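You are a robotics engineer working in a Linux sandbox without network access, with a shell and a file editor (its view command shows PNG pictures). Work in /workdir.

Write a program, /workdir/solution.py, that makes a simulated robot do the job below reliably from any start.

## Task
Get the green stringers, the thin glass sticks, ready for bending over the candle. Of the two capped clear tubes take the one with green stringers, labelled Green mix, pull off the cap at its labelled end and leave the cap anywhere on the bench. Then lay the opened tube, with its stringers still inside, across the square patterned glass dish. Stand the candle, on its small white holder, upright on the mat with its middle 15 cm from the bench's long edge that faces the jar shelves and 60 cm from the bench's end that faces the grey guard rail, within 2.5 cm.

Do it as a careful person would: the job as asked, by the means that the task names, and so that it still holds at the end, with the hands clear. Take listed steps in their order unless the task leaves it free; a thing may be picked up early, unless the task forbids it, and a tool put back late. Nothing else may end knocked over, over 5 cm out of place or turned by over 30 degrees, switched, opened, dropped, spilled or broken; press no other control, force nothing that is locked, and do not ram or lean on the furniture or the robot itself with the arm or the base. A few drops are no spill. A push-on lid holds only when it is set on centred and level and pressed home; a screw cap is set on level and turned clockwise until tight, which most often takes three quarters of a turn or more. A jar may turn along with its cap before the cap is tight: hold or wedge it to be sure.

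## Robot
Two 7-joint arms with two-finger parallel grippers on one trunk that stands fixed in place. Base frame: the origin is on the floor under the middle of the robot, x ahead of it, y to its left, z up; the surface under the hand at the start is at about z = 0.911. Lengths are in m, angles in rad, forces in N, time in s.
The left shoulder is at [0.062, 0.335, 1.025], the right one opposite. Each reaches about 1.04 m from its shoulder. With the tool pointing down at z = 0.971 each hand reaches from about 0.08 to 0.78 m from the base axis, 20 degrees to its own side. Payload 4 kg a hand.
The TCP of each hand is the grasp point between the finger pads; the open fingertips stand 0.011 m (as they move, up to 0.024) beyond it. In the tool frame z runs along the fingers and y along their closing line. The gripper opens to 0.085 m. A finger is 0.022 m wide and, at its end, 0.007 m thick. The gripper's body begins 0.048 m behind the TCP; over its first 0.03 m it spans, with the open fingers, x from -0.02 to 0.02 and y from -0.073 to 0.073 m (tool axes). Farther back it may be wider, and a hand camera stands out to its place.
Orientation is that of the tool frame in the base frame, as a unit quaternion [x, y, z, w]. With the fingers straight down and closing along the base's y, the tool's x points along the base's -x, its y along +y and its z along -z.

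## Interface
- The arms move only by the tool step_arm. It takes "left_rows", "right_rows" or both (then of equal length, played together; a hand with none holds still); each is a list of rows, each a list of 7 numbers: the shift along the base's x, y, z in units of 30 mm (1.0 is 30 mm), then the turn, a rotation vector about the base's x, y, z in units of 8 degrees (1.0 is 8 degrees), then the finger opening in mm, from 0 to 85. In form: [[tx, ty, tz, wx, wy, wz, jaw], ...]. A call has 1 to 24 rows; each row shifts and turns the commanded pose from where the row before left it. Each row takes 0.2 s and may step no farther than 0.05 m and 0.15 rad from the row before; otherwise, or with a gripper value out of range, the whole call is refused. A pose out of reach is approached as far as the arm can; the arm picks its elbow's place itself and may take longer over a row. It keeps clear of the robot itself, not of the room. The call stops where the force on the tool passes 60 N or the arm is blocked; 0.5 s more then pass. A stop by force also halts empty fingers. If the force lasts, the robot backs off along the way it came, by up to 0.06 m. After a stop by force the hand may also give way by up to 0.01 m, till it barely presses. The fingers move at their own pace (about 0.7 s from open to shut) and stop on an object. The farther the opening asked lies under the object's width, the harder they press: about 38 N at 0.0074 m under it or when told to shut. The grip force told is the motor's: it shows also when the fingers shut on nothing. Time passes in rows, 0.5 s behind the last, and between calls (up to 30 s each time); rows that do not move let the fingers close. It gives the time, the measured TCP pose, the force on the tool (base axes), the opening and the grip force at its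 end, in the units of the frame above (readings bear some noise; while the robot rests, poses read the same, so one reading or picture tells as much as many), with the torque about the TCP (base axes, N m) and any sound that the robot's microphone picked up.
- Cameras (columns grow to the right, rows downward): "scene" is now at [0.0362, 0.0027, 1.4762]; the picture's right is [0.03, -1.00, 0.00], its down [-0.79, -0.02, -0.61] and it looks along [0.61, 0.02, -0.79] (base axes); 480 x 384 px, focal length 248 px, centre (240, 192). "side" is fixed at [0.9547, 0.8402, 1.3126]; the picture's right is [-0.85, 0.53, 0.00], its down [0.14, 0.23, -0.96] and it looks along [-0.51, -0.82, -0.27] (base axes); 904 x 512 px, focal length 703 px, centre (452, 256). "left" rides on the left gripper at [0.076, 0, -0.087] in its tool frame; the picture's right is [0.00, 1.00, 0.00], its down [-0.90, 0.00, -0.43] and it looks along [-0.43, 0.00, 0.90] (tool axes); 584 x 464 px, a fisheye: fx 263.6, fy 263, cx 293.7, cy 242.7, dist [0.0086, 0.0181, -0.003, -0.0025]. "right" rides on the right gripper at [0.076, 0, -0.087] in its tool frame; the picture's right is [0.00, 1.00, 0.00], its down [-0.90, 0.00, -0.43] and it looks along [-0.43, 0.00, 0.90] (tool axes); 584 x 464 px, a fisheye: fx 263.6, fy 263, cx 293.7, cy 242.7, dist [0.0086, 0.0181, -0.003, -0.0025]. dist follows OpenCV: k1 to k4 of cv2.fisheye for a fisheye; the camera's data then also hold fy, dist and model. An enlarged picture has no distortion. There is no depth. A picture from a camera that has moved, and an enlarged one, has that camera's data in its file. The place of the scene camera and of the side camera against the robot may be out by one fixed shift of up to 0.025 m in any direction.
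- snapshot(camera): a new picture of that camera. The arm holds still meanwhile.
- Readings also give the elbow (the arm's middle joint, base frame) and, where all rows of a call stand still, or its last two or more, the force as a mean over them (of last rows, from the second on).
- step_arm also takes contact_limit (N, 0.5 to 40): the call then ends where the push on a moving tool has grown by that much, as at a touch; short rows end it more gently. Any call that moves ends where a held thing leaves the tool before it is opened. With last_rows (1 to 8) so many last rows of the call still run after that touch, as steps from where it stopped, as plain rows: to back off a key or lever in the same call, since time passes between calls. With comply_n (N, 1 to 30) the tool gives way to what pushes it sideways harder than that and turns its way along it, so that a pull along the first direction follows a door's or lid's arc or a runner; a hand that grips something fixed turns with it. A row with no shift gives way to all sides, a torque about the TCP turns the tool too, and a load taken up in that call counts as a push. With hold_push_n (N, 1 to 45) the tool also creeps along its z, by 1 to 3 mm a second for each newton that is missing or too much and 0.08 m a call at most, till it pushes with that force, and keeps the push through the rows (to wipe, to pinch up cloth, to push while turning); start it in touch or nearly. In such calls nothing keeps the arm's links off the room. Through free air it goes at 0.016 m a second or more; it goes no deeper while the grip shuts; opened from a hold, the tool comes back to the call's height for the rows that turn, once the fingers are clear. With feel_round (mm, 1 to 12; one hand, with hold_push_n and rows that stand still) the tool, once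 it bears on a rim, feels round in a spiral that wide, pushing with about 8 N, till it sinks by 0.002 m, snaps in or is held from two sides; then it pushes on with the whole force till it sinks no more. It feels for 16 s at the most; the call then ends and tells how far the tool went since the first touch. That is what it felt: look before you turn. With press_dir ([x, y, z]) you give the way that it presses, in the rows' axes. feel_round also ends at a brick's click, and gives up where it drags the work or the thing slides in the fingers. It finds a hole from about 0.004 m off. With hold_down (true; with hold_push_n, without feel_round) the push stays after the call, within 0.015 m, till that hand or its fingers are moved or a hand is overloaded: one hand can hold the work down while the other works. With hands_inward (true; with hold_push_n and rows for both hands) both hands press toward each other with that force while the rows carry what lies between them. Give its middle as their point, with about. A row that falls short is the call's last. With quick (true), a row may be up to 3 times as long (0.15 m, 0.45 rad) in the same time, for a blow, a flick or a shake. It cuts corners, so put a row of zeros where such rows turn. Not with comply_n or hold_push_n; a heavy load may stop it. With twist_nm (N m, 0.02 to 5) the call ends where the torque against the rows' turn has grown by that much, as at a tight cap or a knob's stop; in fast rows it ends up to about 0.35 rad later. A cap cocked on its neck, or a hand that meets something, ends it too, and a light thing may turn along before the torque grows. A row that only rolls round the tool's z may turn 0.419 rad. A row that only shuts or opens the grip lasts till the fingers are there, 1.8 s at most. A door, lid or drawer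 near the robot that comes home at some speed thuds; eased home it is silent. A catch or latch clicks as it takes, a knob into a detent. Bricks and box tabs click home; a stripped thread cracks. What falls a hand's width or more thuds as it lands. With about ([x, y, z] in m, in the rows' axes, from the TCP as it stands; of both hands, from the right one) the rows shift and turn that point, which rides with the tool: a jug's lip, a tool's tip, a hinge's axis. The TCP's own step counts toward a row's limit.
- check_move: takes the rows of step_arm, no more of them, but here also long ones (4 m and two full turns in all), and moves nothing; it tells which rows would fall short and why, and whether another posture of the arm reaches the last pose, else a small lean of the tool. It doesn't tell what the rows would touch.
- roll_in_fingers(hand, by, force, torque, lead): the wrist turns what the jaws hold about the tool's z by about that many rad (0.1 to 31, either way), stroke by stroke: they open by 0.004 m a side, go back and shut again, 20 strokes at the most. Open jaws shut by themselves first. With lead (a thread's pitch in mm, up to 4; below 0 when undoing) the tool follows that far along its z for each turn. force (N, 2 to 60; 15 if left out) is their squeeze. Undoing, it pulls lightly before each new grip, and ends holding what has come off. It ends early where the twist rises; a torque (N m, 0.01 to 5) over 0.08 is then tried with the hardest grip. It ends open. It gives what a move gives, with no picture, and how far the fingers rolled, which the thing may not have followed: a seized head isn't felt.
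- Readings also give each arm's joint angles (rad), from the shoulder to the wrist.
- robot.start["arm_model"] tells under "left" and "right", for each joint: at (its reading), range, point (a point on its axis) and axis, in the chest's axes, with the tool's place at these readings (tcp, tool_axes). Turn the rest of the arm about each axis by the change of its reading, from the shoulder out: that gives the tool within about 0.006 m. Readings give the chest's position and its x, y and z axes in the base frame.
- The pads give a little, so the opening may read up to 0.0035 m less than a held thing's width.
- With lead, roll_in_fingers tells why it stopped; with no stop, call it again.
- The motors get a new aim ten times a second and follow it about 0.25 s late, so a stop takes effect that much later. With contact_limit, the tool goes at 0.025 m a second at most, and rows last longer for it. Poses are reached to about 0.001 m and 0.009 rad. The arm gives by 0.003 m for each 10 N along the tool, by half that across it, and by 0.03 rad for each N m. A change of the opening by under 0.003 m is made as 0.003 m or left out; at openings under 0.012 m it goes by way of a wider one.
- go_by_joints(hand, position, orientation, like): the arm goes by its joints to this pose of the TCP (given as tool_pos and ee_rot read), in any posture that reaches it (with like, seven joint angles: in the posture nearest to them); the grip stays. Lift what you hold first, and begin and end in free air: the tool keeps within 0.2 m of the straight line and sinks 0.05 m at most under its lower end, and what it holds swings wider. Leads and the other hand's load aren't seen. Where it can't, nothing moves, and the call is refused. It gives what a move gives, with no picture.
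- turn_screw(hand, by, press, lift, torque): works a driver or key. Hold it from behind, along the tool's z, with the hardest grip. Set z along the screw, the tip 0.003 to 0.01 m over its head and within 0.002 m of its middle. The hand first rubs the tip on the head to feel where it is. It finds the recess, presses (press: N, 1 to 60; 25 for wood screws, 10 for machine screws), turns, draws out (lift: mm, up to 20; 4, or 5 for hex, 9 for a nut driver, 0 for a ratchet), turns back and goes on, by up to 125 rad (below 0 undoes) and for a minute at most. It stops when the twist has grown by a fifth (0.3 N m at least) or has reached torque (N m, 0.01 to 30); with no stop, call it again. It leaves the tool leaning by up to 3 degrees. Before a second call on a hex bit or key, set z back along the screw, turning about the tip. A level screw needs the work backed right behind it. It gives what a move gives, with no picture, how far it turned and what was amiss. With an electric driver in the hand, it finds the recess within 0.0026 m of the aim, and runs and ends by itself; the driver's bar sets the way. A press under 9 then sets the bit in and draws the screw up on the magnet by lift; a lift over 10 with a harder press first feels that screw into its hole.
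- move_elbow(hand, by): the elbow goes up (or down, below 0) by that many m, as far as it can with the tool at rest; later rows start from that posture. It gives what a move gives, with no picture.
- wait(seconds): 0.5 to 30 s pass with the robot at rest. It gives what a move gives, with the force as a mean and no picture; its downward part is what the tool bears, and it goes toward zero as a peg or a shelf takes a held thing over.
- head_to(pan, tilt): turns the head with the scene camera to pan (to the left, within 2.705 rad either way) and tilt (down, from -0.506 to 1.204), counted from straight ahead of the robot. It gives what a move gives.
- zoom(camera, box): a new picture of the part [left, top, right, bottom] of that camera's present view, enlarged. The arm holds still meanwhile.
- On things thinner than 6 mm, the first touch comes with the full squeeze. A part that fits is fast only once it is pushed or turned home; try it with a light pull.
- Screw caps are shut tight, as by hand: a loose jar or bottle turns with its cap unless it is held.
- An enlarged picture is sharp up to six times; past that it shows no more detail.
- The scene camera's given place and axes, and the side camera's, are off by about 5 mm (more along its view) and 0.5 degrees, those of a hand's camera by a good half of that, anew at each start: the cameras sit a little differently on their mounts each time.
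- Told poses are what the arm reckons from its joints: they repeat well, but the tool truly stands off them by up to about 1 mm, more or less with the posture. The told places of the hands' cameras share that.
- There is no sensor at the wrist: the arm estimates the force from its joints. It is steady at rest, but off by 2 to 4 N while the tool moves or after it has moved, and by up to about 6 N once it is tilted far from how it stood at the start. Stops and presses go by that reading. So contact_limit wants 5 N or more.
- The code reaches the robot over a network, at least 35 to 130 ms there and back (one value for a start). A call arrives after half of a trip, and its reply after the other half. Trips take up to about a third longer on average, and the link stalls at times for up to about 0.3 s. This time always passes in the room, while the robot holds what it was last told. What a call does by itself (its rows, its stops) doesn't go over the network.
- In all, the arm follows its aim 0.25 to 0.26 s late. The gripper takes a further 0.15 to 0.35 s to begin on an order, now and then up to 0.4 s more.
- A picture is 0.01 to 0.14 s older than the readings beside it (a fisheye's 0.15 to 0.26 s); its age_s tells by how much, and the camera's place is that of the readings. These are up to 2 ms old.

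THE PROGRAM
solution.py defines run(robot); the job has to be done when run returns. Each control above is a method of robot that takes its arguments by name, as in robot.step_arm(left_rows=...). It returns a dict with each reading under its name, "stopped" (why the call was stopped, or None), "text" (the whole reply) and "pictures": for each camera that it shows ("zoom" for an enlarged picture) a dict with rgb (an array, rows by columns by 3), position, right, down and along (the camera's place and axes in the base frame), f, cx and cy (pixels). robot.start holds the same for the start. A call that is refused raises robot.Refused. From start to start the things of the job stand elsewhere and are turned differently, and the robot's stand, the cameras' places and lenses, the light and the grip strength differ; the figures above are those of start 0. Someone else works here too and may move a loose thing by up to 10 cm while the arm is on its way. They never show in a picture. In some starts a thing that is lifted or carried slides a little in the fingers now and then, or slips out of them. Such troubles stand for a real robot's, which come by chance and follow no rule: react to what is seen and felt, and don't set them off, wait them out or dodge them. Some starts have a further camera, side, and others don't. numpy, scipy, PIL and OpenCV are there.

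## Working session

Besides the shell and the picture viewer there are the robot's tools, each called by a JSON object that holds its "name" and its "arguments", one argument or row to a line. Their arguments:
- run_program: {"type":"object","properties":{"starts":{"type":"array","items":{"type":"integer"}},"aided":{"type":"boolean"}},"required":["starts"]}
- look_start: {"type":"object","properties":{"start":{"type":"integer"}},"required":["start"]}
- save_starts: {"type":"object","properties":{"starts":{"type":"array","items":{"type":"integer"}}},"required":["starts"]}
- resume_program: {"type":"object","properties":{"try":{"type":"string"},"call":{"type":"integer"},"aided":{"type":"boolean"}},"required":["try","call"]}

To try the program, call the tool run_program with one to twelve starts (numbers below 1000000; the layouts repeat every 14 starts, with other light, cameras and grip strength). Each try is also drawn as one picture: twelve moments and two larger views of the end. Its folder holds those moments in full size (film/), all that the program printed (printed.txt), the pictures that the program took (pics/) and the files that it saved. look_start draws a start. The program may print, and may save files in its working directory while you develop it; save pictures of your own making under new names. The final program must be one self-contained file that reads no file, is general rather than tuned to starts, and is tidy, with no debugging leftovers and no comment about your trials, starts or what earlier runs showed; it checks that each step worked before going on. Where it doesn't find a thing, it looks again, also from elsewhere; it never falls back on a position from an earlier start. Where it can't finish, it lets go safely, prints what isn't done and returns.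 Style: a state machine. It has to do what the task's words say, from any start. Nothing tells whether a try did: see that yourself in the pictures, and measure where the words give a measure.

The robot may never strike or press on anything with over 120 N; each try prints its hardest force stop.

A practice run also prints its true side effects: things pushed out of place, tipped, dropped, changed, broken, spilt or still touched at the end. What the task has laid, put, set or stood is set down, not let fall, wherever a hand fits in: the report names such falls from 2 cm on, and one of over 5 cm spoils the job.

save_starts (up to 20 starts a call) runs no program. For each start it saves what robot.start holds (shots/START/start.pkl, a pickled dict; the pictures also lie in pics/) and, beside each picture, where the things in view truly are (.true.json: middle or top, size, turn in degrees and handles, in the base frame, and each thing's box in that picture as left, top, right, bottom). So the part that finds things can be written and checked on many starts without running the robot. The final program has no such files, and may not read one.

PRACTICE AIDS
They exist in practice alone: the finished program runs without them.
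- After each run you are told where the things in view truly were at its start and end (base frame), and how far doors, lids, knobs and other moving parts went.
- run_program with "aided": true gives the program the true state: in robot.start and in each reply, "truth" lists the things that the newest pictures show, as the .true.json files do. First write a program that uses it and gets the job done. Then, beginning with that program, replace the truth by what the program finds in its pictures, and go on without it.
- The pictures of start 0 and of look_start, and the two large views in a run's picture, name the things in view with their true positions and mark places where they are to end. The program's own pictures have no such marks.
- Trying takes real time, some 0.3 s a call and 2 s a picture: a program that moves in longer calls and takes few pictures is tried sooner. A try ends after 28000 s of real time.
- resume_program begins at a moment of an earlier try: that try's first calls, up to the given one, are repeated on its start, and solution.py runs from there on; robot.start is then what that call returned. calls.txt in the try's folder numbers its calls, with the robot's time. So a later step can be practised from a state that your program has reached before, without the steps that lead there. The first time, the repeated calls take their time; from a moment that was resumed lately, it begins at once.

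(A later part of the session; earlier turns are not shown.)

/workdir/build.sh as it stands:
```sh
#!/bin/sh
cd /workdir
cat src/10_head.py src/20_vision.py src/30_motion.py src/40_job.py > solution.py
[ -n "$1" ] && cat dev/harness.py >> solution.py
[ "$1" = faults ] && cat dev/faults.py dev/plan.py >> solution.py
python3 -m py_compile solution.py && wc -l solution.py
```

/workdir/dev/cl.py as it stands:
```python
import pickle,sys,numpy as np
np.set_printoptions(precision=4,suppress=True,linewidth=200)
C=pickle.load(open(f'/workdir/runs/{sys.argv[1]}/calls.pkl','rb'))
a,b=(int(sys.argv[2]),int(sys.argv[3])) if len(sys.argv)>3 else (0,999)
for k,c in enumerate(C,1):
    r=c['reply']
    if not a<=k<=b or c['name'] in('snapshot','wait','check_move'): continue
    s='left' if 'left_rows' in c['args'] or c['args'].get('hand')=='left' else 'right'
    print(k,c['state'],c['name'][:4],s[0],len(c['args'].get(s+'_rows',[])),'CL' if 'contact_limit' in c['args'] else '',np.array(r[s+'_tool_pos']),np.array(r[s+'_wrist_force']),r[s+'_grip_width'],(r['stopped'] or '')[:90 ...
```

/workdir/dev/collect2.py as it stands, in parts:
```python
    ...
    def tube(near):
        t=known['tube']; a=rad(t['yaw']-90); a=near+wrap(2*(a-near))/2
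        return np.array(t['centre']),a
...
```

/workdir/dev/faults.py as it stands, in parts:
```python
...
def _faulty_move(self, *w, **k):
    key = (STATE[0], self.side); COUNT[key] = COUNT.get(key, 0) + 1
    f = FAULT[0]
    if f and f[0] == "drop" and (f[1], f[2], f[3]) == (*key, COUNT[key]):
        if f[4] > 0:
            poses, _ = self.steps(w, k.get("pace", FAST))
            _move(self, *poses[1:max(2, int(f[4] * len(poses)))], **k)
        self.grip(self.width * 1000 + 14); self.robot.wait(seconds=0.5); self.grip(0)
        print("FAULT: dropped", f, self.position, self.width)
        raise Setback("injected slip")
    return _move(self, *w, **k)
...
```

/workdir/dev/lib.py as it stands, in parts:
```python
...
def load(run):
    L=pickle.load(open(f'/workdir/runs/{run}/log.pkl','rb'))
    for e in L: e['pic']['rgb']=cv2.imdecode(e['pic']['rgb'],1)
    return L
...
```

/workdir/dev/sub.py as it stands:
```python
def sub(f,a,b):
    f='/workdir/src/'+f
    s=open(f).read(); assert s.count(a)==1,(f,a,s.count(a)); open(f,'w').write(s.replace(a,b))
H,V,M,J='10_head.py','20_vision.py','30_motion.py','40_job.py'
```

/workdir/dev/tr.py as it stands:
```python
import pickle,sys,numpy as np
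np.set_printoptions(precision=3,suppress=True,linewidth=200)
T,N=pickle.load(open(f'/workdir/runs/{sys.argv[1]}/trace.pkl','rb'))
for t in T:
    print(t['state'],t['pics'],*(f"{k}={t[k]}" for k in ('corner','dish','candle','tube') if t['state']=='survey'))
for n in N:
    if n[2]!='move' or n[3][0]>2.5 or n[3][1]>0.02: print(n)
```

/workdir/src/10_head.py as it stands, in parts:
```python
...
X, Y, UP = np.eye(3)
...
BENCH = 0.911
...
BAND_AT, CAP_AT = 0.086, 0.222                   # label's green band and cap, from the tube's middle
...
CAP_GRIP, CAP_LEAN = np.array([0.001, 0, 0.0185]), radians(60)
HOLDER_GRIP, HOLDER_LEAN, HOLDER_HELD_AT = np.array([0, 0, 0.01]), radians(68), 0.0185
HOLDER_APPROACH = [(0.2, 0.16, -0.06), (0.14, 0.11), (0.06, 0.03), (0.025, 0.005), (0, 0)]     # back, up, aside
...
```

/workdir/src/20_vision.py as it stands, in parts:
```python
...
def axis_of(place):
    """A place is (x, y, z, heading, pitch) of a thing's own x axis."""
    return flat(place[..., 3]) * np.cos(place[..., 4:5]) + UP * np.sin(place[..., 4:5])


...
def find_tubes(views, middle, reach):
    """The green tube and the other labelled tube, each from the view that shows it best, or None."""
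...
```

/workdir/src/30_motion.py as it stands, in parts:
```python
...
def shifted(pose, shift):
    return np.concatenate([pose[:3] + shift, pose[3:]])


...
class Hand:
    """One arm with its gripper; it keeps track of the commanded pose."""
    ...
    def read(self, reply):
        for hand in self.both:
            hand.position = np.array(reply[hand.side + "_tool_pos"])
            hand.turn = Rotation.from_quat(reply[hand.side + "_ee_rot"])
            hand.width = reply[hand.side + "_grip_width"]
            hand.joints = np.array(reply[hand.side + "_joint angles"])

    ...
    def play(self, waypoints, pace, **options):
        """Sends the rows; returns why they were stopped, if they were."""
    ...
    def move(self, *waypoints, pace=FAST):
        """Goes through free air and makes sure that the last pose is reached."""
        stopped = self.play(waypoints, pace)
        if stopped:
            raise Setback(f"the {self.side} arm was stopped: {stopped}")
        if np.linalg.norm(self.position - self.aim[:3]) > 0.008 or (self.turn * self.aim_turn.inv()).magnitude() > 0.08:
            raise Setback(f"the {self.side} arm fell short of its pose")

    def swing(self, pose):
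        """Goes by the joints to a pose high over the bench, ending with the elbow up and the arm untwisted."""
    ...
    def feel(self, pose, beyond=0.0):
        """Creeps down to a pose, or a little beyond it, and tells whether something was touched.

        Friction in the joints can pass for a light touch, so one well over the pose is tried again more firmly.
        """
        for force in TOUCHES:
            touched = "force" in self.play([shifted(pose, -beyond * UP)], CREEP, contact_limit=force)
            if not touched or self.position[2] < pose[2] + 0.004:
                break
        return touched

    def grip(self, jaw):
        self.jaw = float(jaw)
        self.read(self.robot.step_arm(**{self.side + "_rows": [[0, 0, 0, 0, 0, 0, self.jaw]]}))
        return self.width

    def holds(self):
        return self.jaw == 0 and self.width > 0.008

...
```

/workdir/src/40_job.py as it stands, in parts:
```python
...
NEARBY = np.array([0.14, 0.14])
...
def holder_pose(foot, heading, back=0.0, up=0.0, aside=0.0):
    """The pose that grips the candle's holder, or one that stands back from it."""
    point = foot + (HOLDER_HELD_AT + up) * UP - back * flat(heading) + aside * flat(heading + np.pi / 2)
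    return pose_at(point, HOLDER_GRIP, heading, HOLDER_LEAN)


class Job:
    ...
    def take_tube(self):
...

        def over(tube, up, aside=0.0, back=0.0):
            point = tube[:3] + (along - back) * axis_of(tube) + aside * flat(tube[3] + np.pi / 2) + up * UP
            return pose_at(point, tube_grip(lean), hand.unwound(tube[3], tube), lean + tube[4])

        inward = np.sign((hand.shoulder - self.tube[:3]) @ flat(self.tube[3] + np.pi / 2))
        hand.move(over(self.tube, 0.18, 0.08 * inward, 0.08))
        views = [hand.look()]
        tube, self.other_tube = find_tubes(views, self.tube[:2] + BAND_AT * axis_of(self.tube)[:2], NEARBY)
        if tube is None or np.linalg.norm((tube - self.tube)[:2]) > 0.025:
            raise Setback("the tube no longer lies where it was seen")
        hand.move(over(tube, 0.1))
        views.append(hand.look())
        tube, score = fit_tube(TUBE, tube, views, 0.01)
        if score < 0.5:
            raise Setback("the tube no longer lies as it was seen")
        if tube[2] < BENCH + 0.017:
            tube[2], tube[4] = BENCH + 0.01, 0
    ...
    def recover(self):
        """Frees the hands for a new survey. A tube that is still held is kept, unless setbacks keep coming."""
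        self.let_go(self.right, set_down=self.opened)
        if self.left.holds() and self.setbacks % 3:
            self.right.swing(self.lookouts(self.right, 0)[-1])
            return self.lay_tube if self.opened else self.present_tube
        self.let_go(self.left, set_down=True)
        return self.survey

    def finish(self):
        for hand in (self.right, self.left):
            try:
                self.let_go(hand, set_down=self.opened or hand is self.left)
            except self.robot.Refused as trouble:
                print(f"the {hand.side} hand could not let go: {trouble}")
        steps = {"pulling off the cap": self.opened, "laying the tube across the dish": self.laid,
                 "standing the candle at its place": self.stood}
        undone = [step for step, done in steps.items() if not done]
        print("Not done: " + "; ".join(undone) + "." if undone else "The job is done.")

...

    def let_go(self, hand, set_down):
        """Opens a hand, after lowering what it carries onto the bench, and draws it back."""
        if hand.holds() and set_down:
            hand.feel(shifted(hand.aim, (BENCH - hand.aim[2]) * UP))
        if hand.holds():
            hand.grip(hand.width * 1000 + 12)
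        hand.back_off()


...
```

{"name": "run_program", "arguments": {
  "starts": [1,2,4,5,6,7],
  "aided": true
}}

```text
start 1: the program ran to its end; ended at 242 s after 171 calls; force stops 0; side effects: none; picture: runs/018_start1/film.png
truly, at the start (base frame, m): stringer tube middle [0.508, -0.226, 0.921], turned 69.0 degrees; fused glass dish middle [0.477, 0.306, 0.923], turned -79.0 degrees; kiln post middle [0.524, 0.05, 0.92], turned 87.0 degrees; mesh mat top [0.55, 0.01, 0.911], turned 90.0 degrees; stringer tube middle [0.518, -0.258, 0.921], turned 70.0 degrees; stringer bundle middle [0.506, -0.225, 0.92], turned 69.0 degrees; stringer bundle middle [0.516, -0.257, 0.92], turned 70.0 degrees; stringer section middle [0.38, 0.149, 0.912], turned to 0.0 degrees (shut 0.0, open 135.0); stringer section middle [0.375, -0.095, 0.912], turned to -0.0 degrees (shut 0.0, open 135.0); stringer section middle [0.382, -0.092, 0.912], turned to 0.0 degrees (shut 0.0, open 135.0); candle middle [0.524, 0.052, 0.968], turned 90.0 degrees; tweezers middle [0.457, -0.064, 0.912], turned -6.0 degrees; tweezers arm middle [0.469, -0.065, 0.916], turned to -0.0 degrees (shut 0.0, open 4.0); tube cap middle [0.671, -0.372, 0.916], turned 90.0 degrees; stringer section middle [0.702, -0.263, 0.914], turned to 0.0 degrees (shut 0.0, open 135.0); stringer section middle [0.71, -0.248, 0.912], turned to 0.0 degrees (shut 0.0, open 135.0)
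truly, at the end (base frame, m): stringer tube middle [0.48, 0.309, 0.934], turned 101.0 degrees; fused glass dish middle [0.477, 0.306, 0.923], turned -79.0 degrees; kiln post middle [0.425, 0.018, 0.92], turned 101.0 degrees; mesh mat top [0.55, 0.01, 0.911], turned 90.0 degrees; tube cap middle [0.545, -0.429, 0.915], turned -48.0 degrees; stringer bundle middle [0.478, 0.308, 0.933], turned 101.0 degrees; tube cap middle [0.671, -0.372, 0.916], turned 90.0 degrees; tube cap middle [0.724, -0.335, 0.921], turned 70.0 degrees; stringer bundle middle [0.516, -0.258, 0.92], turned 70.0 degrees; stringer tube middle [0.518, -0.258, 0.921], turned 70.0 degrees; stringer tube middle [0.708, -0.269, 0.919], turned -116.0 degrees; stringer section middle [0.715, -0.272, 0.915], turned to 0.0 degrees (shut 0.0, open 135.0); stringer section middle [0.747, -0.292, 0.915], turned to 0.0 degrees (shut 0.0, open 135.0); stringer section middle [0.702, -0.263, 0.914], turned to 0.0 degrees (shut 0.0, open 135.0); stringer section middle [0.737, -0.28, 0.914], turned to 0.0 degrees (shut 0.0, open 135.0); stringer section middle [0.75, -0.289, 0.915], turned to 0.0 degrees (shut 0.0, open 135.0)
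truly, parts that move: stringer section turns from 0 (shut) to 135 (open) degrees: 0 at the start, 0 to 0 on the way, 0 at the end; stringer section turns from 0 (shut) to 135 (open) degrees: -0 at the start, -0 to -0 on the way, -0 at the end; stringer section turns from 0 (shut) to 135 (open) degrees: 0 at the start, 0 to 0 on the way, 0 at the end; tweezers arm turns from 0 (shut) to 4 (open) degrees: -0 at the start, -0 to -0 on the way, -0 at the end; stringer section turns from 0 (shut) to 135 (open) degrees: 0 at the start, 0 to 0 on the way, 0 at the end; stringer section turns from 0 (shut) to 135 (open) degrees: 0 at the start, 0 to 0 on the way, 0 at the end; stringer section turns from 0 (shut) to 135 (open) degrees: 0 at the start, 0 to 0 on the way, 0 at the end; stringer section turns from 0 (shut) to 135 (open) degrees: -0 at the start, -0 to -0 on the way, -0 at the end
pull_cap: 99.2 is not a number from 0 to 85
recover: 99.2 is not a number from 0 to 85
recover: 99.2 is not a number from 0 to 85
The job is done.
survey take_tube present_tube pull_cap recover recover recover survey take_tube present_tube pull_cap put_cap lay_tube take_candle stand_candle survey

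start 2: the program ran to its end; ended at 235 s after 163 calls; force stops 0; side effects: none; picture: runs/018_start2/film.png
truly, at the start (base frame, m): stringer tube middle [0.458, -0.276, 0.921], turned 69.0 degrees; fused glass dish middle [0.424, 0.181, 0.923], turned -167.0 degrees; kiln post middle [0.474, 0.0, 0.92], turned 87.0 degrees; mesh mat top [0.5, -0.04, 0.911], turned 90.0 degrees; candle middle [0.474, 0.002, 0.968], turned 90.0 degrees; stringer tube middle [0.468, -0.308, 0.921], turned 70.0 degrees; stringer bundle middle [0.456, -0.275, 0.92], turned 69.0 degrees; stringer section middle [0.415, -0.207, 0.914], turned to -0.0 degrees (shut 0.0, open 135.0); stringer section middle [0.401, -0.197, 0.914], turned to 0.0 degrees (shut 0.0, open 135.0); stringer section middle [0.419, -0.203, 0.914], turned to -0.0 degrees (shut 0.0, open 135.0); stringer section middle [0.384, -0.187, 0.914], turned to -0.0 degrees (shut 0.0, open 135.0); stringer section middle [0.436, -0.214, 0.914], turned to 0.0 degrees (shut 0.0, open 135.0); stringer bundle middle [0.466, -0.308, 0.92], turned 70.0 degrees; stringer section middle [0.45, -0.224, 0.914], turned to -0.0 degrees (shut 0.0, open 135.0); stringer section middle [0.441, -0.211, 0.914], turned to 0.0 degrees (shut 0.0, open 135.0); stringer section middle [0.454, -0.22, 0.914], turned to -0.0 degrees (shut 0.0, open 135.0)
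truly, at the end (base frame, m): stringer tube middle [0.425, 0.181, 0.934], turned 103.0 degrees; fused glass dish middle [0.424, 0.181, 0.923], turned -167.0 degrees; kiln post middle [0.372, -0.027, 0.92], turned 101.0 degrees; mesh mat top [0.5, -0.04, 0.911], turned 90.0 degrees; tube cap middle [0.498, -0.487, 0.915], turned -72.0 degrees; tube cap middle [0.621, -0.422, 0.916], turned 90.0 degrees; tube cap middle [0.674, -0.385, 0.921], turned 70.0 degrees; stringer tube middle [0.658, -0.319, 0.919], turned -116.0 degrees; stringer section middle [0.687, -0.33, 0.914], turned to 0.0 degrees (shut 0.0, open 135.0); stringer bundle middle [0.466, -0.308, 0.92], turned 70.0 degrees; stringer section middle [0.581, -0.279, 0.914], turned to -0.0 degrees (shut 0.0, open 135.0); stringer tube middle [0.468, -0.308, 0.921], turned 70.0 degrees; stringer section middle [0.546, -0.262, 0.914], turned to -0.0 degrees (shut 0.0, open 135.0); stringer bundle middle [0.424, 0.181, 0.933], turned 103.0 degrees; stringer section middle [0.441, -0.211, 0.914], turned to 0.0 degrees (shut 0.0, open 135.0); stringer section middle [0.419, -0.203, 0.914], turned to -0.0 degrees (shut 0.0, open 135.0)
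truly, parts that move: stringer section turns from 0 (shut) to 135 (open) degrees: -0 at the start, -0 to -0 on the way, -0 at the end; stringer section turns from 0 (shut) to 135 (open) degrees: 0 at the start, 0 to 0 on the way, 0 at the end; stringer section turns from 0 (shut) to 135 (open) degrees: -0 at the start, -0 to -0 on the way, -0 at the end; stringer section turns from 0 (shut) to 135 (open) degrees: -0 at the start, -0 to -0 on the way, -0 at the end; stringer section turns from 0 (shut) to 135 (open) degrees: 0 at the start, 0 to 0 on the way, 0 at the end; stringer section turns from 0 (shut) to 135 (open) degrees: -0 at the start, -0 to -0 on the way, -0 at the end; stringer section turns from 0 (shut) to 135 (open) degrees: 0 at the start, 0 to 0 on the way, 0 at the end; stringer section turns from 0 (shut) to 135 (open) degrees: -0 at the start, -0 to -0 on the way, -0 at the end
FAULT: dropped ('drop', 'lay_tube', 'left', 1, 0) [ 0.3781 -0.1746  0.9804] 0.0
lay_tube: injected slip
The job is done.
survey take_tube present_tube pull_cap put_cap lay_tube recover survey take_tube lay_tube take_candle stand_candle survey

start 4: the program ran to its end; ended at 240 s after 169 calls; force stops 0; side effects: none; picture: runs/018_start4/film.png
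truly, at the start (base frame, m): stringer tube middle [0.508, -0.226, 0.921], turned 69.0 degrees; fused glass dish middle [0.423, 0.284, 0.923], turned -90.0 degrees; kiln post middle [0.524, 0.05, 0.92], turned 87.0 degrees; mesh mat top [0.55, 0.01, 0.911], turned 90.0 degrees; tweezers middle [0.457, -0.064, 0.912], turned -6.0 degrees; candle middle [0.524, 0.052, 0.968], turned 90.0 degrees; tweezers arm middle [0.469, -0.065, 0.916], turned to -0.0 degrees (shut 0.0, open 4.0); stringer bundle middle [0.506, -0.225, 0.92], turned 69.0 degrees; stringer tube middle [0.518, -0.258, 0.921], turned 70.0 degrees; stringer bundle middle [0.516, -0.257, 0.92], turned 70.0 degrees; thick glass stringer middle [0.61, -0.221, 0.915], turned 154.0 degrees; stringer section middle [0.626, -0.217, 0.912], turned to -0.0 degrees (shut 0.0, open 135.0); stringer section middle [0.637, -0.213, 0.912], turned to -0.0 degrees (shut 0.0, open 135.0); stringer section middle [0.645, -0.238, 0.915], turned to 0.0 degrees (shut 0.0, open 135.0); glass tile middle [0.671, 0.151, 0.915], turned 110.0 degrees; stringer section middle [0.661, -0.234, 0.912], turned to -0.0 degrees (shut 0.0, open 135.0)
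truly, at the end (base frame, m): stringer tube middle [0.424, 0.285, 0.934], turned 89.0 degrees; fused glass dish middle [0.423, 0.284, 0.923], turned -90.0 degrees; kiln post middle [0.423, 0.021, 0.92], turned 102.0 degrees; mesh mat top [0.55, 0.01, 0.911], turned 90.0 degrees; tube cap middle [0.548, -0.428, 0.915], turned -66.0 degrees; tube cap middle [0.671, -0.372, 0.916], turned 90.0 degrees; stringer bundle middle [0.424, 0.285, 0.933], turned 89.0 degrees; tube cap middle [0.724, -0.335, 0.921], turned 70.0 degrees; stringer bundle middle [0.516, -0.257, 0.92], turned 70.0 degrees; stringer tube middle [0.518, -0.258, 0.921], turned 70.0 degrees; stringer tube middle [0.708, -0.269, 0.919], turned -116.0 degrees; stringer section middle [0.676, -0.258, 0.914], turned to 0.0 degrees (shut 0.0, open 135.0); stringer section middle [0.711, -0.275, 0.914], turned to 0.0 degrees (shut 0.0, open 135.0); stringer section middle [0.68, -0.255, 0.915], turned to 0.0 degrees (shut 0.0, open 135.0); stringer section middle [0.715, -0.272, 0.915], turned to 0.0 degrees (shut 0.0, open 135.0); stringer section middle [0.732, -0.282, 0.915], turned to 0.0 degrees (shut 0.0, open 135.0)
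truly, parts that move: tweezers arm turns from 0 (shut) to 4 (open) degrees: -0 at the start, -0 to -0 on the way, -0 at the end; stringer section turns from 0 (shut) to 135 (open) degrees: -0 at the start, -0 to -0 on the way, -0 at the end; stringer section turns from 0 (shut) to 135 (open) degrees: -0 at the start, -0 to -0 on the way, -0 at the end; stringer section turns from 0 (shut) to 135 (open) degrees: 0 at the start, 0 to 0 on the way, 0 at the end; stringer section turns from 0 (shut) to 135 (open) degrees: -0 at the start, -0 to -0 on the way, -0 at the end; stringer section turns from 0 (shut) to 135 (open) degrees: 0 at the start, 0 to 0 on the way, 0 at the end; stringer section turns from 0 (shut) to 135 (open) degrees: -0 at the start, -0 to -0 on the way, -0 at the end; stringer section turns from 0 (shut) to 135 (open) degrees: -0 at the start, -0 to -0 on the way, -0 at the end
FAULT: dropped ('drop', 'lay_tube', 'left', 2, 0) [0.3807 0.0678 0.9801] 0.0
lay_tube: injected slip
The job is done.
survey take_tube present_tube pull_cap put_cap lay_tube recover survey take_tube lay_tube take_candle stand_candle survey

start 5: the program ran to its end; ended at 231 s after 165 calls; force stops 0; side effects: none; picture: runs/018_start5/film.png
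truly, at the start (base frame, m): stringer tube middle [0.458, -0.226, 0.921], turned 69.0 degrees; fused glass dish middle [0.478, 0.27, 0.923], turned 1.0 degrees; kiln post middle [0.474, 0.05, 0.92], turned 87.0 degrees; mesh mat top [0.5, 0.01, 0.911], turned 90.0 degrees; stringer tube middle [0.468, -0.258, 0.921], turned 70.0 degrees; stringer section middle [0.362, 0.144, 0.912], turned to 0.0 degrees (shut 0.0, open 135.0); stringer section middle [0.33, 0.149, 0.912], turned to 0.0 degrees (shut 0.0, open 135.0); stringer bundle middle [0.456, -0.225, 0.92], turned 69.0 degrees; candle middle [0.474, 0.052, 0.968], turned 90.0 degrees; stringer bundle middle [0.466, -0.258, 0.92], turned 70.0 degrees; stringer section middle [0.401, -0.147, 0.914], turned to 0.0 degrees (shut 0.0, open 135.0); stringer section middle [0.384, -0.137, 0.914], turned to -0.0 degrees (shut 0.0, open 135.0); stringer section middle [0.325, -0.095, 0.912], turned to -0.0 degrees (shut 0.0, open 135.0); stringer section middle [0.332, -0.092, 0.912], turned to 0.0 degrees (shut 0.0, open 135.0); tweezers arm middle [0.419, -0.065, 0.916], turned to -0.0 degrees (shut 0.0, open 4.0); tweezers middle [0.407, -0.064, 0.912], turned -6.0 degrees
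truly, at the end (base frame, m): stringer tube middle [0.479, 0.269, 0.934], turned 92.0 degrees; fused glass dish middle [0.478, 0.27, 0.923], turned 1.0 degrees; kiln post middle [0.372, 0.027, 0.92], turned 102.0 degrees; mesh mat top [0.5, 0.01, 0.911], turned 90.0 degrees; tube cap middle [0.537, -0.432, 0.915], turned -19.0 degrees; tube cap middle [0.621, -0.372, 0.916], turned 90.0 degrees; tube cap middle [0.674, -0.335, 0.921], turned 70.0 degrees; stringer bundle middle [0.477, 0.269, 0.933], turned 91.0 degrees; stringer tube middle [0.658, -0.27, 0.919], turned -115.0 degrees; stringer bundle middle [0.466, -0.258, 0.92], turned 70.0 degrees; stringer tube middle [0.467, -0.258, 0.921], turned 70.0 degrees; glass tile middle [0.65, 0.168, 0.915], turned 125.0 degrees; glass tile middle [0.682, 0.187, 0.912], turned 145.0 degrees; glass tile middle [0.621, 0.151, 0.915], turned 110.0 degrees; gas lighter middle [0.835, 0.38, 0.919], turned 90.0 degrees; lighter trigger middle [0.842, 0.356, 0.919], slid to -0.0 (shut 0.0, open 0.007)
truly, parts that move: stringer section turns from 0 (shut) to 135 (open) degrees: 0 at the start, 0 to 0 on the way, 0 at the end; stringer section turns from 0 (shut) to 135 (open) degrees: 0 at the start, 0 to 0 on the way, 0 at the end; stringer section turns from 0 (shut) to 135 (open) degrees: 0 at the start, 0 to 0 on the way, 0 at the end; stringer section turns from 0 (shut) to 135 (open) degrees: -0 at the start, -0 to -0 on the way, -0 at the end; stringer section turns from 0 (shut) to 135 (open) degrees: -0 at the start, -0 to -0 on the way, -0 at the end; stringer section turns from 0 (shut) to 135 (open) degrees: 0 at the start, 0 to 0 on the way, 0 at the end; tweezers arm turns from 0 (shut) to 4 (open) degrees: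 -0 at the start, -0 to -0 on the way, -0 at the end; stringer section turns from 0 (shut) to 135 (open) degrees: -0 at the start, -0 to -0 on the way, -0 at the end
FAULT: dropped ('drop', 'present_tube', 'left', 1, 0.5) [ 0.4463 -0.1679  0.9794] 0.0
present_tube: injected slip
The job is done.
survey take_tube present_tube recover survey take_tube present_tube pull_cap put_cap lay_tube take_candle stand_candle survey

start 6: the program ran to its end; ended at 240 s after 168 calls; force stops 0; side effects: none; picture: runs/018_start6/film.png
truly, at the start (base frame, m): stringer tube middle [0.458, -0.226, 0.921], turned 69.0 degrees; fused glass dish middle [0.437, 0.309, 0.923], turned 1.0 degrees; kiln post middle [0.474, 0.05, 0.92], turned 87.0 degrees; mesh mat top [0.5, 0.01, 0.911], turned 90.0 degrees; candle middle [0.474, 0.052, 0.968], turned 90.0 degrees; stringer section middle [0.441, -0.161, 0.914], turned to 0.0 degrees (shut 0.0, open 135.0); tweezers middle [0.407, -0.064, 0.912], turned -6.0 degrees; stringer bundle middle [0.456, -0.225, 0.92], turned 69.0 degrees; tweezers arm middle [0.419, -0.065, 0.916], turned to -0.0 degrees (shut 0.0, open 4.0); stringer tube middle [0.468, -0.258, 0.921], turned 70.0 degrees; stringer bundle middle [0.466, -0.258, 0.92], turned 70.0 degrees; stringer section middle [0.511, -0.195, 0.914], turned to -0.0 degrees (shut 0.0, open 135.0); stringer section middle [0.54, -0.199, 0.912], turned to -0.0 degrees (shut 0.0, open 135.0); glass stringer middle [0.523, 0.119, 0.912], turned -9.0 degrees; stringer section middle [0.546, -0.212, 0.914], turned to -0.0 degrees (shut 0.0, open 135.0); stringer section middle [0.551, -0.196, 0.912], turned to -0.0 degrees (shut 0.0, open 135.0)
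truly, at the end (base frame, m): stringer tube middle [0.438, 0.308, 0.934], turned 91.0 degrees; fused glass dish middle [0.437, 0.309, 0.923], turned 1.0 degrees; kiln post middle [0.376, 0.029, 0.92], turned 101.0 degrees; mesh mat top [0.5, 0.01, 0.911], turned 90.0 degrees; tube cap middle [0.529, -0.431, 0.915], turned -65.0 degrees; tube cap middle [0.621, -0.372, 0.916], turned 90.0 degrees; stringer bundle middle [0.439, 0.308, 0.933], turned 91.0 degrees; tube cap middle [0.674, -0.335, 0.921], turned 70.0 degrees; stringer tube middle [0.658, -0.269, 0.919], turned -116.0 degrees; stringer section middle [0.687, -0.28, 0.914], turned to 0.0 degrees (shut 0.0, open 135.0); stringer section middle [0.652, -0.263, 0.914], turned to 0.0 degrees (shut 0.0, open 135.0); stringer section middle [0.722, -0.296, 0.915], turned to 0.0 degrees (shut 0.0, open 135.0); stringer section middle [0.683, -0.269, 0.912], turned to -0.0 degrees (shut 0.0, open 135.0); thick glass stringer middle [0.617, -0.246, 0.914], turned 154.0 degrees; stringer section middle [0.757, -0.313, 0.915], turned to 0.0 degrees (shut 0.0, open 135.0); stringer section middle [0.647, -0.252, 0.912], turned to -0.0 degrees (shut 0.0, open 135.0)
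truly, parts that move: stringer section turns from 0 (shut) to 135 (open) degrees: 0 at the start, 0 to 0 on the way, 0 at the end; tweezers arm turns from 0 (shut) to 4 (open) degrees: -0 at the start, -0 to 1.1 on the way, -0 at the end; stringer section turns from 0 (shut) to 135 (open) degrees: -0 at the start, -0 to -0 on the way, -0 at the end; stringer section turns from 0 (shut) to 135 (open) degrees: -0 at the start, -0 to -0 on the way, -0 at the end; stringer section turns from 0 (shut) to 135 (open) degrees: -0 at the start, -0 to -0 on the way, -0 at the end; stringer section turns from 0 (shut) to 135 (open) degrees: -0 at the start, -0 to -0 on the way, -0 at the end; stringer section turns from 0 (shut) to 135 (open) degrees: -0 at the start, -0 to -0 on the way, -0 at the end; stringer section turns from 0 (shut) to 135 (open) degrees: -0 at the start, -0 to -0 on the way, -0 at the end
FAULT: dropped ('drop', 'stand_candle', 'right', 2, 0.5) [0.4269 0.032  0.9416] 0.0275
stand_candle: injected slip
The job is done.
survey take_tube present_tube pull_cap put_cap lay_tube take_candle stand_candle recover survey take_candle stand_candle survey

start 7: the program ran to its end; ended at 220 s after 148 calls; force stops 0; side effects: none; picture: runs/018_start7/film.png
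truly, at the start (base frame, m): stringer tube middle [0.458, -0.176, 0.921], turned 69.0 degrees; fused glass dish middle [0.443, 0.38, 0.923], turned 165.0 degrees; kiln post middle [0.474, 0.1, 0.92], turned 87.0 degrees; mesh mat top [0.5, 0.06, 0.911], turned 90.0 degrees; candle middle [0.474, 0.102, 0.968], turned 90.0 degrees; stringer section middle [0.384, -0.087, 0.914], turned to -0.0 degrees (shut 0.0, open 135.0); stringer section middle [0.415, -0.107, 0.914], turned to -0.0 degrees (shut 0.0, open 135.0); stringer section middle [0.419, -0.104, 0.914], turned to -0.0 degrees (shut 0.0, open 135.0); stringer section middle [0.397, -0.08, 0.912], turned to -0.0 degrees (shut 0.0, open 135.0); stringer section middle [0.361, -0.062, 0.912], turned to -0.0 degrees (shut 0.0, open 135.0); stringer section middle [0.368, -0.059, 0.912], turned to 0.0 degrees (shut 0.0, open 135.0); stringer section middle [0.405, -0.076, 0.912], turned to -0.0 degrees (shut 0.0, open 135.0); stringer section middle [0.441, -0.111, 0.914], turned to 0.0 degrees (shut 0.0, open 135.0); stringer section middle [0.325, -0.045, 0.912], turned to -0.0 degrees (shut 0.0, open 135.0); stringer section middle [0.332, -0.042, 0.912], turned to 0.0 degrees (shut 0.0, open 135.0); stringer section middle [0.343, -0.04, 0.911], turned to -0.0 degrees (shut 0.0, open 135.0)
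truly, at the end (base frame, m): stringer tube middle [0.444, 0.378, 0.934], turned 75.0 degrees; fused glass dish middle [0.443, 0.38, 0.923], turned 165.0 degrees; kiln post middle [0.373, 0.072, 0.92], turned 102.0 degrees; mesh mat top [0.5, 0.06, 0.911], turned 90.0 degrees; stringer bundle middle [0.443, 0.378, 0.933], turned 75.0 degrees; tube cap middle [0.531, -0.389, 0.915], turned -66.0 degrees; tube cap middle [0.621, -0.323, 0.916], turned 90.0 degrees; tube cap middle [0.674, -0.285, 0.921], turned 70.0 degrees; stringer tube middle [0.658, -0.22, 0.919], turned -116.0 degrees; glass tile middle [0.65, 0.218, 0.915], turned 125.0 degrees; glass tile middle [0.621, 0.201, 0.915], turned 110.0 degrees; glass tile middle [0.682, 0.237, 0.912], turned 145.0 degrees; stringer bundle middle [0.466, -0.208, 0.92], turned 70.0 degrees; stringer tube middle [0.467, -0.208, 0.921], turned 70.0 degrees; gas lighter middle [0.835, 0.43, 0.919], turned 90.0 degrees; lighter trigger middle [0.843, 0.405, 0.919], slid to -0.0 (shut 0.0, open 0.007)
truly, parts that move: stringer section turns from 0 (shut) to 135 (open) degrees: -0 at the start, -0 to -0 on the way, -0 at the end; stringer section turns from 0 (shut) to 135 (open) degrees: -0 at the start, -0 to -0 on the way, -0 at the end; stringer section turns from 0 (shut) to 135 (open) degrees: -0 at the start, -0 to -0 on the way, -0 at the end; stringer section turns from 0 (shut) to 135 (open) degrees: -0 at the start, -0 to -0 on the way, -0 at the end; stringer section turns from 0 (shut) to 135 (open) degrees: -0 at the start, -0 to -0 on the way, -0 at the end; stringer section turns from 0 (shut) to 135 (open) degrees: 0 at the start, 0 to 0 on the way, 0 at the end; stringer section turns from 0 (shut)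 to 135 (open) degrees: -0 at the start, -0 to -0 on the way, -0 at the end; stringer section turns from 0 (shut) to 135 (open) degrees: 0 at the start, 0 to 0 on the way, 0 at the end
take_tube: the tube no longer lies where it was seen
The job is done.
survey take_tube recover survey take_tube present_tube pull_cap put_cap lay_tube take_candle stand_candle survey
```

```bash
cd /workdir && python3 dev/cl.py 018_start6 98 112 | cut -c1-120; python3 dev/cl.py 018_start6 128 146 | cut -c1-120;  echo; python3 dev/cl.py 017_start117 99 106 | cut -c1-120; for r in 017_start32 017_start35; do echo $r; python3 dev/cl.py $r 20 42 | grep -A4 -B1 CL | cut -c1-120 | head -9; done
```

```text
99 take_candle step r 7  [0.4714 0.0414 0.9336] [0.6 0.2 3.5] 0.0555 
100 take_candle step r 1  [0.4711 0.0414 0.9347] [ 0.6 -0.3  5.4] 0.0275 
102 stand_candle step r 3  [0.4714 0.0423 0.9423] [ 1.4 -0.7  1.8] 0.0275 
103 stand_candle step r 6  [0.427  0.0313 0.9414] [-0.2  2.1  3.9] 0.0275 
104 stand_candle step r 1  [0.4269 0.0321 0.9416] [0.1 1.1 4.3] 0.0413 
106 stand_candle step r 1  [0.4269 0.032  0.9416] [0.3 1.  4.3] 0.0275 
107 recover step r 13 CL [0.4269 0.0319 0.9416] [-0.3  1.1  4.4] 0.0275 stopped in row 3 (right hand): the force on the 
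108 recover step r 13 CL [0.4271 0.0316 0.9416] [0.3 0.7 4.4] 0.0275 stopped in row 4 (right hand): the force on the too
109 recover step r 1  [0.4271 0.0316 0.9416] [0.2 1.4 3.7] 0.0393 
110 recover step r 13  [ 0.4319 -0.0321  1.1207] [0.8 0.6 2.6] 0.0393 
111 survey go_b r 0  [ 0.3998 -0.3298  1.1798] [ 0.2  1.2 -0.1] 0.0393 
112 survey step r 1  [ 0.3998 -0.3302  1.1797] [-0.2  0.3  0.9] 0.0853 
129 take_candle step r 10  [ 0.4809 -0.1655  1.0932] [0.7 0.4 3.4] 0.0553 
132 take_candle step r 3  [ 0.4232 -0.1036  1.0433] [ 0.2 -0.8  3.5] 0.0553 
135 take_candle step r 3  [ 0.4228 -0.0251  0.9641] [-1.6 -1.3  3.5] 0.0553 
138 take_candle step r 7  [0.4257 0.0334 0.9341] [-0.4 -1.4  4.6] 0.0553 
139 take_candle step r 1  [0.4258 0.0328 0.934 ] [ 0.5 -1.1  4.3] 0.0275 
141 stand_candle step r 3  [0.426  0.033  0.9422] [-0.3 -1.   1.4] 0.0275 
142 stand_candle step r 10  [0.377  0.0196 0.9412] [ 1.3 -1.1  3.2] 0.0275 
143 stand_candle step r 7 CL [0.3773 0.0198 0.9337] [-0.1 -0.4  5.9] 0.0275 stopped in row 6 (right hand): the force on 
144 stand_candle step r 1  [0.3773 0.0198 0.9337] [-0.2 -0.1  5.4] 0.0553 
145 stand_candle step r 6  [ 0.3882 -0.0381  0.9629] [-0.2  0.4  3.2] 0.0553 

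99 take_candle step r 7  [0.4738 0.0423 0.9316] [ 4.  -1.4  0.8] 0.0548 
100 take_candle step r 1  [0.4738 0.042  0.9318] [ 4.2 -1.7  0.9] 0.0275 
102 stand_candle step r 3  [0.4746 0.0422 0.9395] [ 4.  -0.4  0.2] 0.0275 
103 stand_candle step r 13  [0.3751 0.0179 0.9396] [4.9 0.9 1.6] 0.0275 
104 stand_candle step r 7 CL [0.3754 0.018  0.9396] [5.2 0.5 1.7] 0.0275 stopped in row 3 (right hand): the force on the
105 stand_candle step r 6 CL [0.375  0.0182 0.9396] [4.7 0.4 1.4] 0.0275 stopped in row 4 (right hand): the force on the
106 stand_candle step r 1  [0.375  0.0182 0.9396] [5.2 0.5 0.7] 0.0551 
017_start32
27 take_tube step l 1  [ 0.5028 -0.2239  0.9589] [ 0.6 -1.7  1.9] 0.0228 
28 take_tube step l 5 CL [ 0.5026 -0.2234  0.949 ] [-0.2  0.4  2.9] 0.0228 
29 take_tube step l 8  [ 0.5087 -0.2104  0.951 ] [ 0.3 -3.6  3.5] 0.0233 
30 take_tube step l 5 CL [ 0.5086 -0.2105  0.9499] [-0.7 -1.4  2.1] 0.0233 stopped in row 4 (left hand): the force on th
31 take_tube step l 5 CL [ 0.5071 -0.2092  0.9385] [-1.1 -0.1  2.1] 0.0228 
32 take_tube step l 1  [ 0.5072 -0.2092  0.9389] [-1.5 -0.8  1.8] 0.0161 
35 take_tube step l 4  [ 0.5069 -0.2096  0.9783] [-0.4 -1.1 -0.7] 0.0161 
40 present_tube step l 14  [ 0.4177 -0.1141  0.9787] [-0.1 -1.8  0.3] 0.0161 
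017_start35
27 take_tube step l 1  [ 0.452  -0.1739  0.9577] [-1.   0.4  1.9] 0.0232 
28 take_tube step l 9 CL [ 0.4526 -0.1732  0.9459] [-0.9  1.1  2.4] 0.0232 stopped in row 9 (left hand): the force on th
29 take_tube step l 4 CL [ 0.4525 -0.1741  0.9454] [-0.8  3.4 10.9] 0.0229 
30 take_tube step l 1  [ 0.4514 -0.1744  0.9431] [0.  1.9 8.8] 0.0159 
33 take_tube step l 5  [ 0.4503 -0.1749  0.9834] [-1.2  0.3 -0.3] 0.0159 
38 present_tube step l 15  [ 0.4371 -0.0746  0.9835] [ 1.3 -1.7  0.4] 0.0159 
41 pull_cap step r 8  [ 0.4758 -0.3589  1.0358] [ 3.6  0.4 -0.2] 0.04 
```

```bash
cd /workdir && python3 dev/tr.py 017_start35 | grep -E "nudge|survey"; python3 - <<'E'
import pickle
T,N=pickle.load(open('/workdir/runs/017_start35/trace.pkl','rb'))
print([(t['state'],t['other_tube']) for t in T[:2]])
E
cat src/10_head.py src/20_vision.py src/30_motion.py src/40_job.py > solution.py; cat >> solution.py <<'E'
def run(robot):
    global HOLDER_LEAN
    hands = []
    left, hand = Hand(robot, "left", hands), Hand(robot, "right", hands)
    left.swing(np.array([0.5, 0.48, 1.18, *radians([-62, 42])]))
    hand.swing(holder_pose(np.array([0.40, 0.025, BENCH]), radians(100), 0.2, 0.2))
    for jaw in (55, 28):
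      hand.jaw = jaw
      for lean in (68, 65, 62):
        HOLDER_LEAN = radians(lean)
        for spot in ([0.38, 0.025], [0.40, 0.05]):
            foot = np.array([*spot, BENCH])
            hand.move(holder_pose(foot, radians(100), up=0.02))
            hand.move(holder_pose(foot, radians(100), up=0.008), pace=0.006)
            r = hand.play([holder_pose(foot, radians(100), up=-0.015)], 0.0012, contact_limit=5)
            print(jaw, lean, spot, "clearance mm %.1f" % (1000 * (holder_pose(foot, radians(100))[2] - hand.position[2])), r[:20])
            hand.move(holder_pose(foot, radians(100), up=0.02))
E
```

```text
survey 5 corner=[ 0.224 -0.525  0.911  0.001  0.   ] dish=[ 0.445  0.38   0.911 -0.266  0.   ] candle=[0.475 0.104 0.91 ] tube=[ 0.458 -0.176  0.921 -0.369 -0.007]
survey 34 corner=[ 0.224 -0.525  0.911  0.001  0.   ] dish=[ 0.445  0.38   0.911 -0.265  0.   ] candle=[0.376 0.075 0.909] tube=[ 0.443  0.38   0.924 -1.824  0.009]
('take_tube', 8, 'nudge_needed', 0.0)
[('survey', array([ 0.46877361, -0.20665405,  0.92226263, -0.3685076 , -0.00379324])), ('take_tube', None)]
```

{"name": "run_program", "arguments": {
  "starts": [6],
  "aided": true
}}

```text
start 6: the program ran to its end; ended at 83 s after 52 calls; force stops 0; side effects: none; picture: runs/019_start6/film.png
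truly, at the start (base frame, m): stringer tube middle [0.458, -0.226, 0.921], turned 69.0 degrees; fused glass dish middle [0.437, 0.309, 0.923], turned 1.0 degrees; kiln post middle [0.474, 0.05, 0.92], turned 87.0 degrees; mesh mat top [0.5, 0.01, 0.911], turned 90.0 degrees; candle middle [0.474, 0.052, 0.968], turned 90.0 degrees; stringer section middle [0.441, -0.161, 0.914], turned to 0.0 degrees (shut 0.0, open 135.0); tweezers middle [0.407, -0.064, 0.912], turned -6.0 degrees; stringer bundle middle [0.456, -0.225, 0.92], turned 69.0 degrees; tweezers arm middle [0.419, -0.065, 0.916], turned to -0.0 degrees (shut 0.0, open 4.0); stringer tube middle [0.468, -0.258, 0.921], turned 70.0 degrees; stringer bundle middle [0.466, -0.258, 0.92], turned 70.0 degrees; stringer section middle [0.511, -0.195, 0.914], turned to -0.0 degrees (shut 0.0, open 135.0); stringer section middle [0.54, -0.199, 0.912], turned to -0.0 degrees (shut 0.0, open 135.0); glass stringer middle [0.523, 0.119, 0.912], turned -9.0 degrees; stringer section middle [0.546, -0.212, 0.914], turned to -0.0 degrees (shut 0.0, open 135.0); stringer section middle [0.551, -0.196, 0.912], turned to -0.0 degrees (shut 0.0, open 135.0)
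truly, at the end (base frame, m): stringer tube middle [0.458, -0.226, 0.921], turned 69.0 degrees; fused glass dish middle [0.437, 0.309, 0.923], turned 1.0 degrees; kiln post middle [0.474, 0.05, 0.92], turned 87.0 degrees; mesh mat top [0.5, 0.01, 0.911], turned 90.0 degrees; candle middle [0.474, 0.052, 0.968], turned 90.0 degrees; stringer section middle [0.426, 0.134, 0.912], turned to -0.0 degrees (shut 0.0, open 135.0); stringer section middle [0.394, 0.139, 0.912], turned to -0.0 degrees (shut 0.0, open 135.0); tweezers middle [0.407, -0.064, 0.912], turned -6.0 degrees; tweezers arm middle [0.419, -0.066, 0.916], turned to -0.0 degrees (shut 0.0, open 4.0); stringer section middle [0.459, 0.129, 0.912], turned to -0.0 degrees (shut 0.0, open 135.0); stringer section middle [0.362, 0.144, 0.912], turned to 0.0 degrees (shut 0.0, open 135.0); stringer section middle [0.491, 0.124, 0.912], turned to -0.0 degrees (shut 0.0, open 135.0); stringer section middle [0.33, 0.149, 0.912], turned to 0.0 degrees (shut 0.0, open 135.0); glass stringer middle [0.523, 0.119, 0.912], turned -9.0 degrees; stringer section middle [0.332, -0.092, 0.912], turned to 0.0 degrees (shut 0.0, open 135.0); stringer section middle [0.325, -0.095, 0.912], turned to -0.0 degrees (shut 0.0, open 135.0)
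truly, parts that move: stringer section turns from 0 (shut) to 135 (open) degrees: 0 at the start, 0 to 0 on the way, 0 at the end; tweezers arm turns from 0 (shut) to 4 (open) degrees: -0 at the start, -0 to 3.5 on the way, -0 at the end; stringer section turns from 0 (shut) to 135 (open) degrees: -0 at the start, -0 to -0 on the way, -0 at the end; stringer section turns from 0 (shut) to 135 (open) degrees: -0 at the start, -0 to -0 on the way, -0 at the end; stringer section turns from 0 (shut) to 135 (open) degrees: -0 at the start, -0 to -0 on the way, -0 at the end; stringer section turns from 0 (shut) to 135 (open) degrees: -0 at the start, -0 to -0 on the way, -0 at the end; stringer section turns from 0 (shut) to 135 (open) degrees: -0 at the start, -0 to -0 on the way, -0 at the end; stringer section turns from 0 (shut) to 135 (open) degrees: -0 at the start, -0 to -0 on the way, -0 at the end
55 68 [0.38, 0.025] clearance mm 4.0 stopped in row 13 (r
55 68 [0.4, 0.05] clearance mm 3.5 stopped in row 13 (r
55 65 [0.38, 0.025] clearance mm 4.3 stopped in row 14 (r
55 65 [0.4, 0.05] clearance mm 4.3 stopped in row 15 (r
55 62 [0.38, 0.025] clearance mm 4.2 stopped in row 14 (r
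55 62 [0.4, 0.05] clearance mm 4.1 stopped in row 14 (r
28 68 [0.38, 0.025] clearance mm 2.9 stopped in row 13 (r
28 68 [0.4, 0.05] clearance mm 3.0 stopped in row 14 (r
28 65 [0.38, 0.025] clearance mm 2.5 stopped in row 12 (r
28 65 [0.4, 0.05] clearance mm 2.7 stopped in row 12 (r
28 62 [0.38, 0.025] clearance mm 2.2 stopped in row 12 (r
28 62 [0.4, 0.05] clearance mm 2.4 stopped in row 12 (r
```

```bash
cd /workdir && python3 - <<'E'
exec(open('/workdir/dev/sub.py').read())
sub(H,"np.array([0, 0, 0.01]), radians(68), 0.0185","np.array([0, 0, 0.012]), radians(64), 0.0185")
sub(M,"Friction in the joints can pass for a light touch, so one well over the pose is tried again more firmly.",
      "The force is only an estimate, so a touch well over the pose is tried again more firmly.")
sub(J,'''        tube, self.other_tube = find_tubes(views, self.tube[:2] + BAND_AT * axis_of(self.tube)[:2], NEARBY)
''','''        tube, other = find_tubes(views, self.tube[:2] + BAND_AT * axis_of(self.tube)[:2], NEARBY)
        self.other_tube = self.other_tube if other is None else other
''')
sub(J,'''        self.let_go(self.right, set_down=self.opened)
''','''        self.let_go(self.right)
''')
sub(J,'''        self.let_go(self.left, set_down=True)
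''','''        self.let_go(self.left)
''')
sub(J,'''self.let_go(hand, set_down=self.opened or hand is self.left)''','''self.let_go(hand)''')
sub(J,'''    def let_go(self, hand, set_down):
        """Opens a hand, after lowering what it carries onto the bench, and draws it back."""
        if hand.holds() and set_down:
            hand.feel(shifted(hand.aim, (BENCH - hand.aim[2]) * UP))
        if hand.holds():
            hand.grip(hand.width * 1000 + 12)
''','''    def let_go(self, hand):
        """Opens a hand and draws it back. What it carries is first set down, unless the other hand holds it too."""
        if hand.holds() and (self.opened or not all(each.holds() for each in self.hands)):
            hand.feel(shifted(hand.aim, (BENCH - hand.aim[2]) * UP))
        if hand.holds():
            hand.grip(min(hand.width * 1000 + 12, 85))
''')
s=open('/workdir/dev/faults.py').read()
s=s.replace('''        self.grip(self.width * 1000 + 14); self.robot.wait(seconds=0.5); self.grip(0)
''','''        self = [h for h in self.both if h.side == (f[5] if len(f) > 5 else self.side)][0]
        self.grip(self.width * 1000 + 14); self.robot.wait(seconds=0.5); self.grip(0)
''')
open('/workdir/dev/faults.py','w').write(s)
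E
cat > dev/plan.py <<'E'
PLAN = {1: ("drop", "pull_cap", "right", 3, 0, "left"), 2: ("drop", "lay_tube", "left", 2, 0.6), 4: ("drop", "lay_tube", "left", 3, 0),
        5: ("drop", "put_cap", "right", 1, 0.3), 6: ("drop", "pull_cap", "right", 4, 0, "left"),
        9: ("drop", "lay_tube", "left", 2, 0.5)}
E
./build.sh faults
```

```text
1107 solution.py
```

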